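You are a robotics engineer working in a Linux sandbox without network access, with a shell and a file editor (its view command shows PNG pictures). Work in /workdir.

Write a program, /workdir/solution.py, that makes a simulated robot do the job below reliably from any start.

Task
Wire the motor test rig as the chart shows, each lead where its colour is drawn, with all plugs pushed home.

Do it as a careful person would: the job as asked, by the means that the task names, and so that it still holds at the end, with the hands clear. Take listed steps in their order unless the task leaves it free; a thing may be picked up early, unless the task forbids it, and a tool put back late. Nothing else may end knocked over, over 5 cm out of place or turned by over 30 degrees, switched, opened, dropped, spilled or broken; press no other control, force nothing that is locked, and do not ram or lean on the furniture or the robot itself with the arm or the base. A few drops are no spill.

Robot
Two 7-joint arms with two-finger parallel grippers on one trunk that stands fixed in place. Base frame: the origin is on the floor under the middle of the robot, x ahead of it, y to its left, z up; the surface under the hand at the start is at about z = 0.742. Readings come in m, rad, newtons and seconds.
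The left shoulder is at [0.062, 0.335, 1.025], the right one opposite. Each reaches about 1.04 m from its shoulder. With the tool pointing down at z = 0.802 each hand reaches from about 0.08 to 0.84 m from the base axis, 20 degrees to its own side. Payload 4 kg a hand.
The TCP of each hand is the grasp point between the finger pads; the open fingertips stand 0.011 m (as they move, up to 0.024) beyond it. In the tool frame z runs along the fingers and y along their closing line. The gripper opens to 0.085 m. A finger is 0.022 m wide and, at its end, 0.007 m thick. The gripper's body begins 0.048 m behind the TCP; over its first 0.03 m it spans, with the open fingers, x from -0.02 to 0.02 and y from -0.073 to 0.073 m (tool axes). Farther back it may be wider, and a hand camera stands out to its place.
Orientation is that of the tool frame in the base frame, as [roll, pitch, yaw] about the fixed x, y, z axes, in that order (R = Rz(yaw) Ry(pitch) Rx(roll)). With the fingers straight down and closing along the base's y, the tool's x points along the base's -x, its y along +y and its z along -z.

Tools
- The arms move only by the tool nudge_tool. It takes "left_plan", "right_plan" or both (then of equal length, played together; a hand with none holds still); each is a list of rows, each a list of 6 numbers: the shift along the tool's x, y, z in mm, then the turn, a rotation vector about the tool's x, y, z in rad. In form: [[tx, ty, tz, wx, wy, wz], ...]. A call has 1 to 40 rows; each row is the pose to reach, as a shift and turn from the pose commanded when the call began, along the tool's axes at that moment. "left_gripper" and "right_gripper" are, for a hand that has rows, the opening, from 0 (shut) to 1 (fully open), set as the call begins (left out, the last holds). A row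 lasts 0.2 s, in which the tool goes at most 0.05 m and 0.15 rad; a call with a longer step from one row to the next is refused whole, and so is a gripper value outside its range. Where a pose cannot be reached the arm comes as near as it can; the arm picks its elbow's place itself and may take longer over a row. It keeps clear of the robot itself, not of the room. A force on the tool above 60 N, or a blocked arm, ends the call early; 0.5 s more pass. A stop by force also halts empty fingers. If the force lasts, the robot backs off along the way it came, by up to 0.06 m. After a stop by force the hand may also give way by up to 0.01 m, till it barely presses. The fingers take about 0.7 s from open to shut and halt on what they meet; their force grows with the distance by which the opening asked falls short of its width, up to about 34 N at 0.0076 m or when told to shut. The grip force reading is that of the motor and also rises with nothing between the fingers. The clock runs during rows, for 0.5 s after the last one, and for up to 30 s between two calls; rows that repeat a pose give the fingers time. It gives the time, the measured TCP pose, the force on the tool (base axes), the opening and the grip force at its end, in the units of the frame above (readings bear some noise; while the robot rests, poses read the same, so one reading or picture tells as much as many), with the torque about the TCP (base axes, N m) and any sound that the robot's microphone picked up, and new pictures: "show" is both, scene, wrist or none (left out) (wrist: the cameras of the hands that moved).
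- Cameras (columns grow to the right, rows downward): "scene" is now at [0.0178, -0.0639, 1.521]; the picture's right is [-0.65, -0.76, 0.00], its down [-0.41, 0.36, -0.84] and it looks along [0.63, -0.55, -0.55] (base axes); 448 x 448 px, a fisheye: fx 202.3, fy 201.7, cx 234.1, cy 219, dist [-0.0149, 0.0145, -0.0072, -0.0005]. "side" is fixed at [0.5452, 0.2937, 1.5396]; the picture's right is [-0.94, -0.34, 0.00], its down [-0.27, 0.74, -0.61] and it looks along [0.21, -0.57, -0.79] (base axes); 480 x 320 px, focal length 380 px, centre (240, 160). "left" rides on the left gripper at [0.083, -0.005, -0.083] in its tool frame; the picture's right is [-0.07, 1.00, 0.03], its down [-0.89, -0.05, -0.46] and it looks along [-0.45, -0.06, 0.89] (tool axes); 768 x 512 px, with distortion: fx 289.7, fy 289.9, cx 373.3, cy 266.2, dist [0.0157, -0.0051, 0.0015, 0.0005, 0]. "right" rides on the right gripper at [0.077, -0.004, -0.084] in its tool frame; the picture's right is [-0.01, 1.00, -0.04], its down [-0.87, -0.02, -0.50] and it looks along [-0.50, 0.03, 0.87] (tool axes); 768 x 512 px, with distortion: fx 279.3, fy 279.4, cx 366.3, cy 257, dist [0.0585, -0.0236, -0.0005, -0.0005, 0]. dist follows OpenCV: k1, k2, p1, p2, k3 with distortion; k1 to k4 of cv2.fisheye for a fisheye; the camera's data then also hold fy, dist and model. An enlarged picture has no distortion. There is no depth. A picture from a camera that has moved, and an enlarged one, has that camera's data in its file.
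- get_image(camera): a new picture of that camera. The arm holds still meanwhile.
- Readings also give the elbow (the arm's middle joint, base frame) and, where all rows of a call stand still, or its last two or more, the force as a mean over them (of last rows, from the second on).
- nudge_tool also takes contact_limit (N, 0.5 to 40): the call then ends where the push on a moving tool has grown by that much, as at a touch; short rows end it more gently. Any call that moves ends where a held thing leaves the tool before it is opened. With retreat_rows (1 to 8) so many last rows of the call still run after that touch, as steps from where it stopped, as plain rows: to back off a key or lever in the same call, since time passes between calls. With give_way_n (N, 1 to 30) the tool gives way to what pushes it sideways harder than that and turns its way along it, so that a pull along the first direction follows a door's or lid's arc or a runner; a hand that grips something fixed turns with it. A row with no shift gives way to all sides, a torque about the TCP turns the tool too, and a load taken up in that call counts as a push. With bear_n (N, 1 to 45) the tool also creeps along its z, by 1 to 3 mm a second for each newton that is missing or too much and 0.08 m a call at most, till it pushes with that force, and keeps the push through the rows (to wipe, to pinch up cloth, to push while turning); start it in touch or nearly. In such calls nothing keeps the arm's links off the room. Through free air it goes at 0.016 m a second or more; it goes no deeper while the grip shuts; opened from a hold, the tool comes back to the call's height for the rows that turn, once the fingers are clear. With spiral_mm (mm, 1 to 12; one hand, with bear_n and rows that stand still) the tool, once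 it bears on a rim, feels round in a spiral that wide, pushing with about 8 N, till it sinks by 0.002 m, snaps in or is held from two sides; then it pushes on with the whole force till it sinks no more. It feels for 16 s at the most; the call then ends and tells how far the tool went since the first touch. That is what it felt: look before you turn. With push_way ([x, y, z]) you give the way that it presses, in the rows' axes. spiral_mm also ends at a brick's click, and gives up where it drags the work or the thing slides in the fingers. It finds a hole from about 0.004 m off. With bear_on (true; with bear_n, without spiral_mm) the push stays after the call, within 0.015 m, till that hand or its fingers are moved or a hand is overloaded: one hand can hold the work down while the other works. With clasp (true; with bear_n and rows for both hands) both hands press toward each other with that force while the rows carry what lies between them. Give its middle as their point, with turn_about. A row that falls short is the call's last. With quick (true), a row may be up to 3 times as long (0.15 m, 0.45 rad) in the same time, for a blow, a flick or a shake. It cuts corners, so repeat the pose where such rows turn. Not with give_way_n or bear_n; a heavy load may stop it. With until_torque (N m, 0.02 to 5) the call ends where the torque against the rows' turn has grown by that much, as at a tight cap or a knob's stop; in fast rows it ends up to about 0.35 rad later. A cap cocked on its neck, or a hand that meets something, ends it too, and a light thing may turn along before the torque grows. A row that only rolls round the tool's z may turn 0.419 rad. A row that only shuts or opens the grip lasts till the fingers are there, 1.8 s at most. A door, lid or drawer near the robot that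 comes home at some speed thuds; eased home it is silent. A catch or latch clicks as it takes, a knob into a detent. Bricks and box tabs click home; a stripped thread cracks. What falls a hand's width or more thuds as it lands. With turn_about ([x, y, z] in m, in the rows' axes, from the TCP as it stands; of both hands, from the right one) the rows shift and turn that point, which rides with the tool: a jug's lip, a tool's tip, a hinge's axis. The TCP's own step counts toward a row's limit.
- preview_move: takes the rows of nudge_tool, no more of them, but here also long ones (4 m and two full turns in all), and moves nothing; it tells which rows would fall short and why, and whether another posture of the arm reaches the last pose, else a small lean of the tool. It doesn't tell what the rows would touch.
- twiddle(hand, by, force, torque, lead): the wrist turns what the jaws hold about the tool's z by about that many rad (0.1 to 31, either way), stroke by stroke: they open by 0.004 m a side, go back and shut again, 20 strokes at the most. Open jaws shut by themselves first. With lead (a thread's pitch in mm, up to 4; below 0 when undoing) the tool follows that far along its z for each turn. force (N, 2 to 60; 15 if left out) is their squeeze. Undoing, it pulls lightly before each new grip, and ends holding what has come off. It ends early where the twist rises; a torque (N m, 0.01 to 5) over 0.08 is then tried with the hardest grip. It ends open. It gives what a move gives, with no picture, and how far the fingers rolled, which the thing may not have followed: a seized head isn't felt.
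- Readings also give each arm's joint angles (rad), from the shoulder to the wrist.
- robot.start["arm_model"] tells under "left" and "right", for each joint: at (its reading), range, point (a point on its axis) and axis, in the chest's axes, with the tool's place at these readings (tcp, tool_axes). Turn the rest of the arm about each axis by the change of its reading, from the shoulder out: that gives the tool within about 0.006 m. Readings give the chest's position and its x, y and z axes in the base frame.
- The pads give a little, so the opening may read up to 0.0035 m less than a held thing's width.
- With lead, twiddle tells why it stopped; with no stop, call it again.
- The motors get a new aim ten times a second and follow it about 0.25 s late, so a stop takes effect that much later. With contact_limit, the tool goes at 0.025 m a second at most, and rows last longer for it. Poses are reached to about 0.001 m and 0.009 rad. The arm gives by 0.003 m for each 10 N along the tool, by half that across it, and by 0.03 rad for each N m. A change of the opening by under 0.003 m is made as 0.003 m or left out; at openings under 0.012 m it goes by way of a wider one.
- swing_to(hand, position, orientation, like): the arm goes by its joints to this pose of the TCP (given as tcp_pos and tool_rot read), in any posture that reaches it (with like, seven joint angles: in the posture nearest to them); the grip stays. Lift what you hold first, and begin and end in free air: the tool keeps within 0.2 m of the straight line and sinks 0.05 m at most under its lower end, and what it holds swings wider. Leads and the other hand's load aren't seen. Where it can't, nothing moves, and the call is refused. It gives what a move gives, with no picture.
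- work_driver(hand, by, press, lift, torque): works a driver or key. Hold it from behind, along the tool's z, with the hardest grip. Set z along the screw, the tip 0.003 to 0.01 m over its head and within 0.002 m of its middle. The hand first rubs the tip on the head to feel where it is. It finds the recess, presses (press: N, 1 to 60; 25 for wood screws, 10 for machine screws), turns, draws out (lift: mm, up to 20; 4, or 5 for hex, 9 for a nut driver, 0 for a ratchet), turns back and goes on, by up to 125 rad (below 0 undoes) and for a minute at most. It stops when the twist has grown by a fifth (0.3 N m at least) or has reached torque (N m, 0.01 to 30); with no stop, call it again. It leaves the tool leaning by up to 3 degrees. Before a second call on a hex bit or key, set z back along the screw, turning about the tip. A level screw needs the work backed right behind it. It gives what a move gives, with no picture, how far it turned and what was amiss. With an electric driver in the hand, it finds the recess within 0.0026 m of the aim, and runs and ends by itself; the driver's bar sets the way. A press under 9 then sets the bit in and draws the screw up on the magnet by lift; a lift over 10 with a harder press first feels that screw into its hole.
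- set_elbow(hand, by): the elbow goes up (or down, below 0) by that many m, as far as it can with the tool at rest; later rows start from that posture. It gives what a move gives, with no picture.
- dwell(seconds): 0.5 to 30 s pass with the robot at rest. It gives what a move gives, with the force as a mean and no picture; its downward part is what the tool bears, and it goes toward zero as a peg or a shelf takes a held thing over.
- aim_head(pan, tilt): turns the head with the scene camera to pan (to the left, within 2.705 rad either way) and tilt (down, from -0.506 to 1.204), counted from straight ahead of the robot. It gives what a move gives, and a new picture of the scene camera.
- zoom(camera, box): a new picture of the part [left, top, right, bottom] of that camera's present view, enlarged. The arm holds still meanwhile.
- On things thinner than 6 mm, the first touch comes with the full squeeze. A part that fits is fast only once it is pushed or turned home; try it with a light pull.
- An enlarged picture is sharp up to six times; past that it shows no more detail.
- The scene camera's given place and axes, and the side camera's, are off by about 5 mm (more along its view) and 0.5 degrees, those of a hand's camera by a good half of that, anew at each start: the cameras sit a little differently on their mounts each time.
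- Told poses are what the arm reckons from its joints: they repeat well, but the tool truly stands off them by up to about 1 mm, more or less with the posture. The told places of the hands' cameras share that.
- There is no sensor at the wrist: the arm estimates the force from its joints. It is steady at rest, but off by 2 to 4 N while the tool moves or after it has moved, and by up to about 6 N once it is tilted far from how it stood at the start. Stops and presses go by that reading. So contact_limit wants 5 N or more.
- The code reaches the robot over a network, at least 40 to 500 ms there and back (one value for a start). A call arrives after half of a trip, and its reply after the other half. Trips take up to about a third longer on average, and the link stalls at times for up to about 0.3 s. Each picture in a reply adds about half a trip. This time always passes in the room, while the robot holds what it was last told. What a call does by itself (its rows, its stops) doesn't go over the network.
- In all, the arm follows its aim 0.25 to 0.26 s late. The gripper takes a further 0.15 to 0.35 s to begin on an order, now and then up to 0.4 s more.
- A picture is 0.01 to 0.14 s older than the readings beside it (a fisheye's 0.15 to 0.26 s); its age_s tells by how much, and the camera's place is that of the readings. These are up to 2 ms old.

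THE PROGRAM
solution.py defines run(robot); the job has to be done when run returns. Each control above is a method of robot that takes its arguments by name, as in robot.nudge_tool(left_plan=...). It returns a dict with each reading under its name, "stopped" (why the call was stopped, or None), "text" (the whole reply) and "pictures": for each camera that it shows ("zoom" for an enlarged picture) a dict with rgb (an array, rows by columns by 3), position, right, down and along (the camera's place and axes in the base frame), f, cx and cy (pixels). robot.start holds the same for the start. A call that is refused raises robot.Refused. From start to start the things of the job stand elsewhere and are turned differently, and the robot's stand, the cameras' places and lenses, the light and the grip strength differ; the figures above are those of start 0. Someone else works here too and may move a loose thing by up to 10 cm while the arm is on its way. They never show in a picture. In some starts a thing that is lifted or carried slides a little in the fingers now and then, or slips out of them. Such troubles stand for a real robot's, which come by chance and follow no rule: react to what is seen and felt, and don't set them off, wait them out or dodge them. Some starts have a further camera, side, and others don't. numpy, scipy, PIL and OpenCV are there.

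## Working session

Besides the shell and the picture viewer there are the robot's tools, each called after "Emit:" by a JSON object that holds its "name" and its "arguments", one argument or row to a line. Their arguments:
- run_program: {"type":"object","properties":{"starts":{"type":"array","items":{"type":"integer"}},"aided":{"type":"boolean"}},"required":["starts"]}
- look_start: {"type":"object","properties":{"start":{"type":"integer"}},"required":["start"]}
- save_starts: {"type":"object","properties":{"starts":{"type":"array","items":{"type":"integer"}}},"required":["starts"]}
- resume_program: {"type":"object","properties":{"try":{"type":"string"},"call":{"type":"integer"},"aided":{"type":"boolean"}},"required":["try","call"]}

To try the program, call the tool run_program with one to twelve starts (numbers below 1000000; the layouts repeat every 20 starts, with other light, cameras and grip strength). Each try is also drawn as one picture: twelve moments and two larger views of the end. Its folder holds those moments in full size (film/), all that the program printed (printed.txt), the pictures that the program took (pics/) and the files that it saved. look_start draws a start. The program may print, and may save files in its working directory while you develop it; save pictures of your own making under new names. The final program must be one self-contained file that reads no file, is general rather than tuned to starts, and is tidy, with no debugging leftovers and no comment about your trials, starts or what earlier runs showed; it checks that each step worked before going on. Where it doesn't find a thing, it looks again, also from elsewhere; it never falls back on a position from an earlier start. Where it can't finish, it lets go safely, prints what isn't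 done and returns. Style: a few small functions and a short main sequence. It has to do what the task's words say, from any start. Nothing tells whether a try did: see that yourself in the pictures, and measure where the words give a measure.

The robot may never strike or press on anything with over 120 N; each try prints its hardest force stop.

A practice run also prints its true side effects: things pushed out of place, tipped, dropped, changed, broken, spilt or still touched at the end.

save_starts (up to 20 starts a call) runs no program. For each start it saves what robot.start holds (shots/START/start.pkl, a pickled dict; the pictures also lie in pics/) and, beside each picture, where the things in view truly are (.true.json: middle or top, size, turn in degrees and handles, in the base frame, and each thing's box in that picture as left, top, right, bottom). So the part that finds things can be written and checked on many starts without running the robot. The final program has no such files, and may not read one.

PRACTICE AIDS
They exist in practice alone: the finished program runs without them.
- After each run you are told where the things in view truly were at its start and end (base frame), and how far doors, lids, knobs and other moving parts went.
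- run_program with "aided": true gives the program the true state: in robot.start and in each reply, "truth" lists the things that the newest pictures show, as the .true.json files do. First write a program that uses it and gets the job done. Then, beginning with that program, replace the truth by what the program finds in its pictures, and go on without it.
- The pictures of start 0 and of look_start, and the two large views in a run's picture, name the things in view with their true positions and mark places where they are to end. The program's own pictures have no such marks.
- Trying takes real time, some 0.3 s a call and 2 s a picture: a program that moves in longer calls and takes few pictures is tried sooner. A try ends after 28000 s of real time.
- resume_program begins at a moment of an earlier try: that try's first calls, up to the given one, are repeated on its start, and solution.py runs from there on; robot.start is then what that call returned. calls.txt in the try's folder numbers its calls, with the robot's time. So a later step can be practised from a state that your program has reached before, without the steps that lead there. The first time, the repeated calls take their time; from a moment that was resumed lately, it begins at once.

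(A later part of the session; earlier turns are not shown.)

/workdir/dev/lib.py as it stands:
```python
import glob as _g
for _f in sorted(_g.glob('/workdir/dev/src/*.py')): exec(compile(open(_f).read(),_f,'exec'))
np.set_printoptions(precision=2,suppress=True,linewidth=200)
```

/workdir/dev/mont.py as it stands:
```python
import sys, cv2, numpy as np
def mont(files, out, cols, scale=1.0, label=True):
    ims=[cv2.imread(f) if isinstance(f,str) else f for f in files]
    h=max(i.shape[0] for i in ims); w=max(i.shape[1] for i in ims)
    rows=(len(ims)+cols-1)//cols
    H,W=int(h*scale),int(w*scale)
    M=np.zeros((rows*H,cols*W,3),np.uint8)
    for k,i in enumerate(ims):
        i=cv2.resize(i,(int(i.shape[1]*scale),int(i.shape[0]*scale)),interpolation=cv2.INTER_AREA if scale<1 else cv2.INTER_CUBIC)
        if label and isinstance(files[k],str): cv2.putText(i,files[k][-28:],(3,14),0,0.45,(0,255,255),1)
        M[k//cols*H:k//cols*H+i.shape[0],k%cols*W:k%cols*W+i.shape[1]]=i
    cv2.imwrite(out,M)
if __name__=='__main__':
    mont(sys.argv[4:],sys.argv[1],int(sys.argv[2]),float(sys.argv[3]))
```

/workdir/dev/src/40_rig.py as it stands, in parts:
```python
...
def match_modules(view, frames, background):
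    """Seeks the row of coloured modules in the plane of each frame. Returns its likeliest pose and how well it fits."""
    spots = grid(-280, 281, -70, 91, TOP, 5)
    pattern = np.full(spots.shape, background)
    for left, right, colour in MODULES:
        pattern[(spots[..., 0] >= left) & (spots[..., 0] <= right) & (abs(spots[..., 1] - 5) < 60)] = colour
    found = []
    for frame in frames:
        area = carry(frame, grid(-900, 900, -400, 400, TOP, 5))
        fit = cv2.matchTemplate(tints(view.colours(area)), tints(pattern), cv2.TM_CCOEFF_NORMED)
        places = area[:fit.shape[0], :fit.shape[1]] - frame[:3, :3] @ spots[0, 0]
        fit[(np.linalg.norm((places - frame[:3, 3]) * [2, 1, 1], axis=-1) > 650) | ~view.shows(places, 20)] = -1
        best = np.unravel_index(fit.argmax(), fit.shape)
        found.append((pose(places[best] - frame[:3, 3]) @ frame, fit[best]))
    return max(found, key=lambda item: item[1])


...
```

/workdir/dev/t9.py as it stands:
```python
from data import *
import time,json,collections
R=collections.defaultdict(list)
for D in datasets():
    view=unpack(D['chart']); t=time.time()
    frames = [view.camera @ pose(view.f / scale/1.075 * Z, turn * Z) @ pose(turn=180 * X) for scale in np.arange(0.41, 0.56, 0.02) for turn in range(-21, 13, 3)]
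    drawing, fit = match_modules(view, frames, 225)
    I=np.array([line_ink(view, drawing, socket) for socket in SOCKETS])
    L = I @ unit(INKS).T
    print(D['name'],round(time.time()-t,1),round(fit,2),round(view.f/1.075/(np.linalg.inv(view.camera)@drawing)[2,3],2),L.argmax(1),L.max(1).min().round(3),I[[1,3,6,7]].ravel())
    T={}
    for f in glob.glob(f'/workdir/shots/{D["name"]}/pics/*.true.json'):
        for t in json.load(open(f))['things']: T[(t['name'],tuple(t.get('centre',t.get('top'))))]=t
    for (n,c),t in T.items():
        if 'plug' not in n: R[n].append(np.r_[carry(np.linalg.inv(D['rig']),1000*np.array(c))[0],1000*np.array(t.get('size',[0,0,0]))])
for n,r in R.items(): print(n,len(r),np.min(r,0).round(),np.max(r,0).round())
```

```bash
cd /workdir/dev && sed -i 's/spots = grid(-280, 281, -70, 91, TOP, 5)/spots = grid(-262.5, 263, -67.5, 83, TOP, 5)/; s/(abs(spots\[..., 1\] - 5) < 60)/(abs(spots[..., 1] - 10) < 55)/' src/40_rig.py && sed -i 's/^for n,r in R.items.*//' t9.py && python3 t9.py | cut -c1-50; cat t1.py
```

```text
0 1.6 0.79 0.47 [0 1 1 2 0 2 3 4 3 4] 0.997 [0.12 
1 1.5 0.79 0.45 [0 1 1 2 0 2 3 4 3 4] 0.996 [0.1  
10 1.4 0.82 0.45 [0 1 1 2 0 2 3 4 3 4] 0.994 [0.09
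14 1.5 0.84 0.43 [0 1 1 2 0 2 3 4 3 4] 0.995 [0.11
15 1.4 0.8 0.43 [0 1 1 2 0 2 3 4 3 4] 0.992 [0.06 
16 1.4 0.8 0.43 [0 1 1 2 0 2 3 4 3 4] 0.989 [0.1  
2 1.5 0.81 0.45 [0 1 1 2 0 2 3 4 3 4] 0.993 [0.1  
3 1.5 0.85 0.41 [0 1 1 2 0 2 3 4 3 4] 0.997 [0.07 
4 1.5 0.81 0.45 [0 1 1 2 0 2 3 4 3 4] 0.995 [0.12 
5 1.4 0.81 0.45 [0 1 1 2 0 2 3 4 3 4] 0.99 [0.14 0
8 1.6 0.83 0.45 [0 1 1 2 0 2 3 4 3 4] 0.994 [0.12 
from lib import *
import pickle,time
from mont import mont
I=[]
for s in range(20):
    c=pickle.load(open(f'/workdir/shots/{s}/start.pkl','rb'))['pictures']['scene']
    K=np.array([[c['f'],0,c['cx']],[0,c['fy'],c['cy']],[0,0,1]]); K2=np.array([[220,0,400],[0,220,400],[0,0,1.]])
    c['rgb']=cv2.fisheye.undistortImage(c['rgb'],K,c['dist'],Knew=K2,new_size=(800,800)); c.update(f=220,cx=400,cy=400)
    v=View(c); t=time.time(); rig,fit=match_rig(v); print(s,rig[:3,3],np.degrees(np.arctan2(rig[1,0],rig[0,0])).round(),round(fit,2),round(time.time()-t,1),end=' | ')
    I.append(v.colours(carry(rig,grid(-320,320,-100,150,40,2)))[::-1,:,::-1].copy())
mont(I,'/workdir/view/a.png',4)
```

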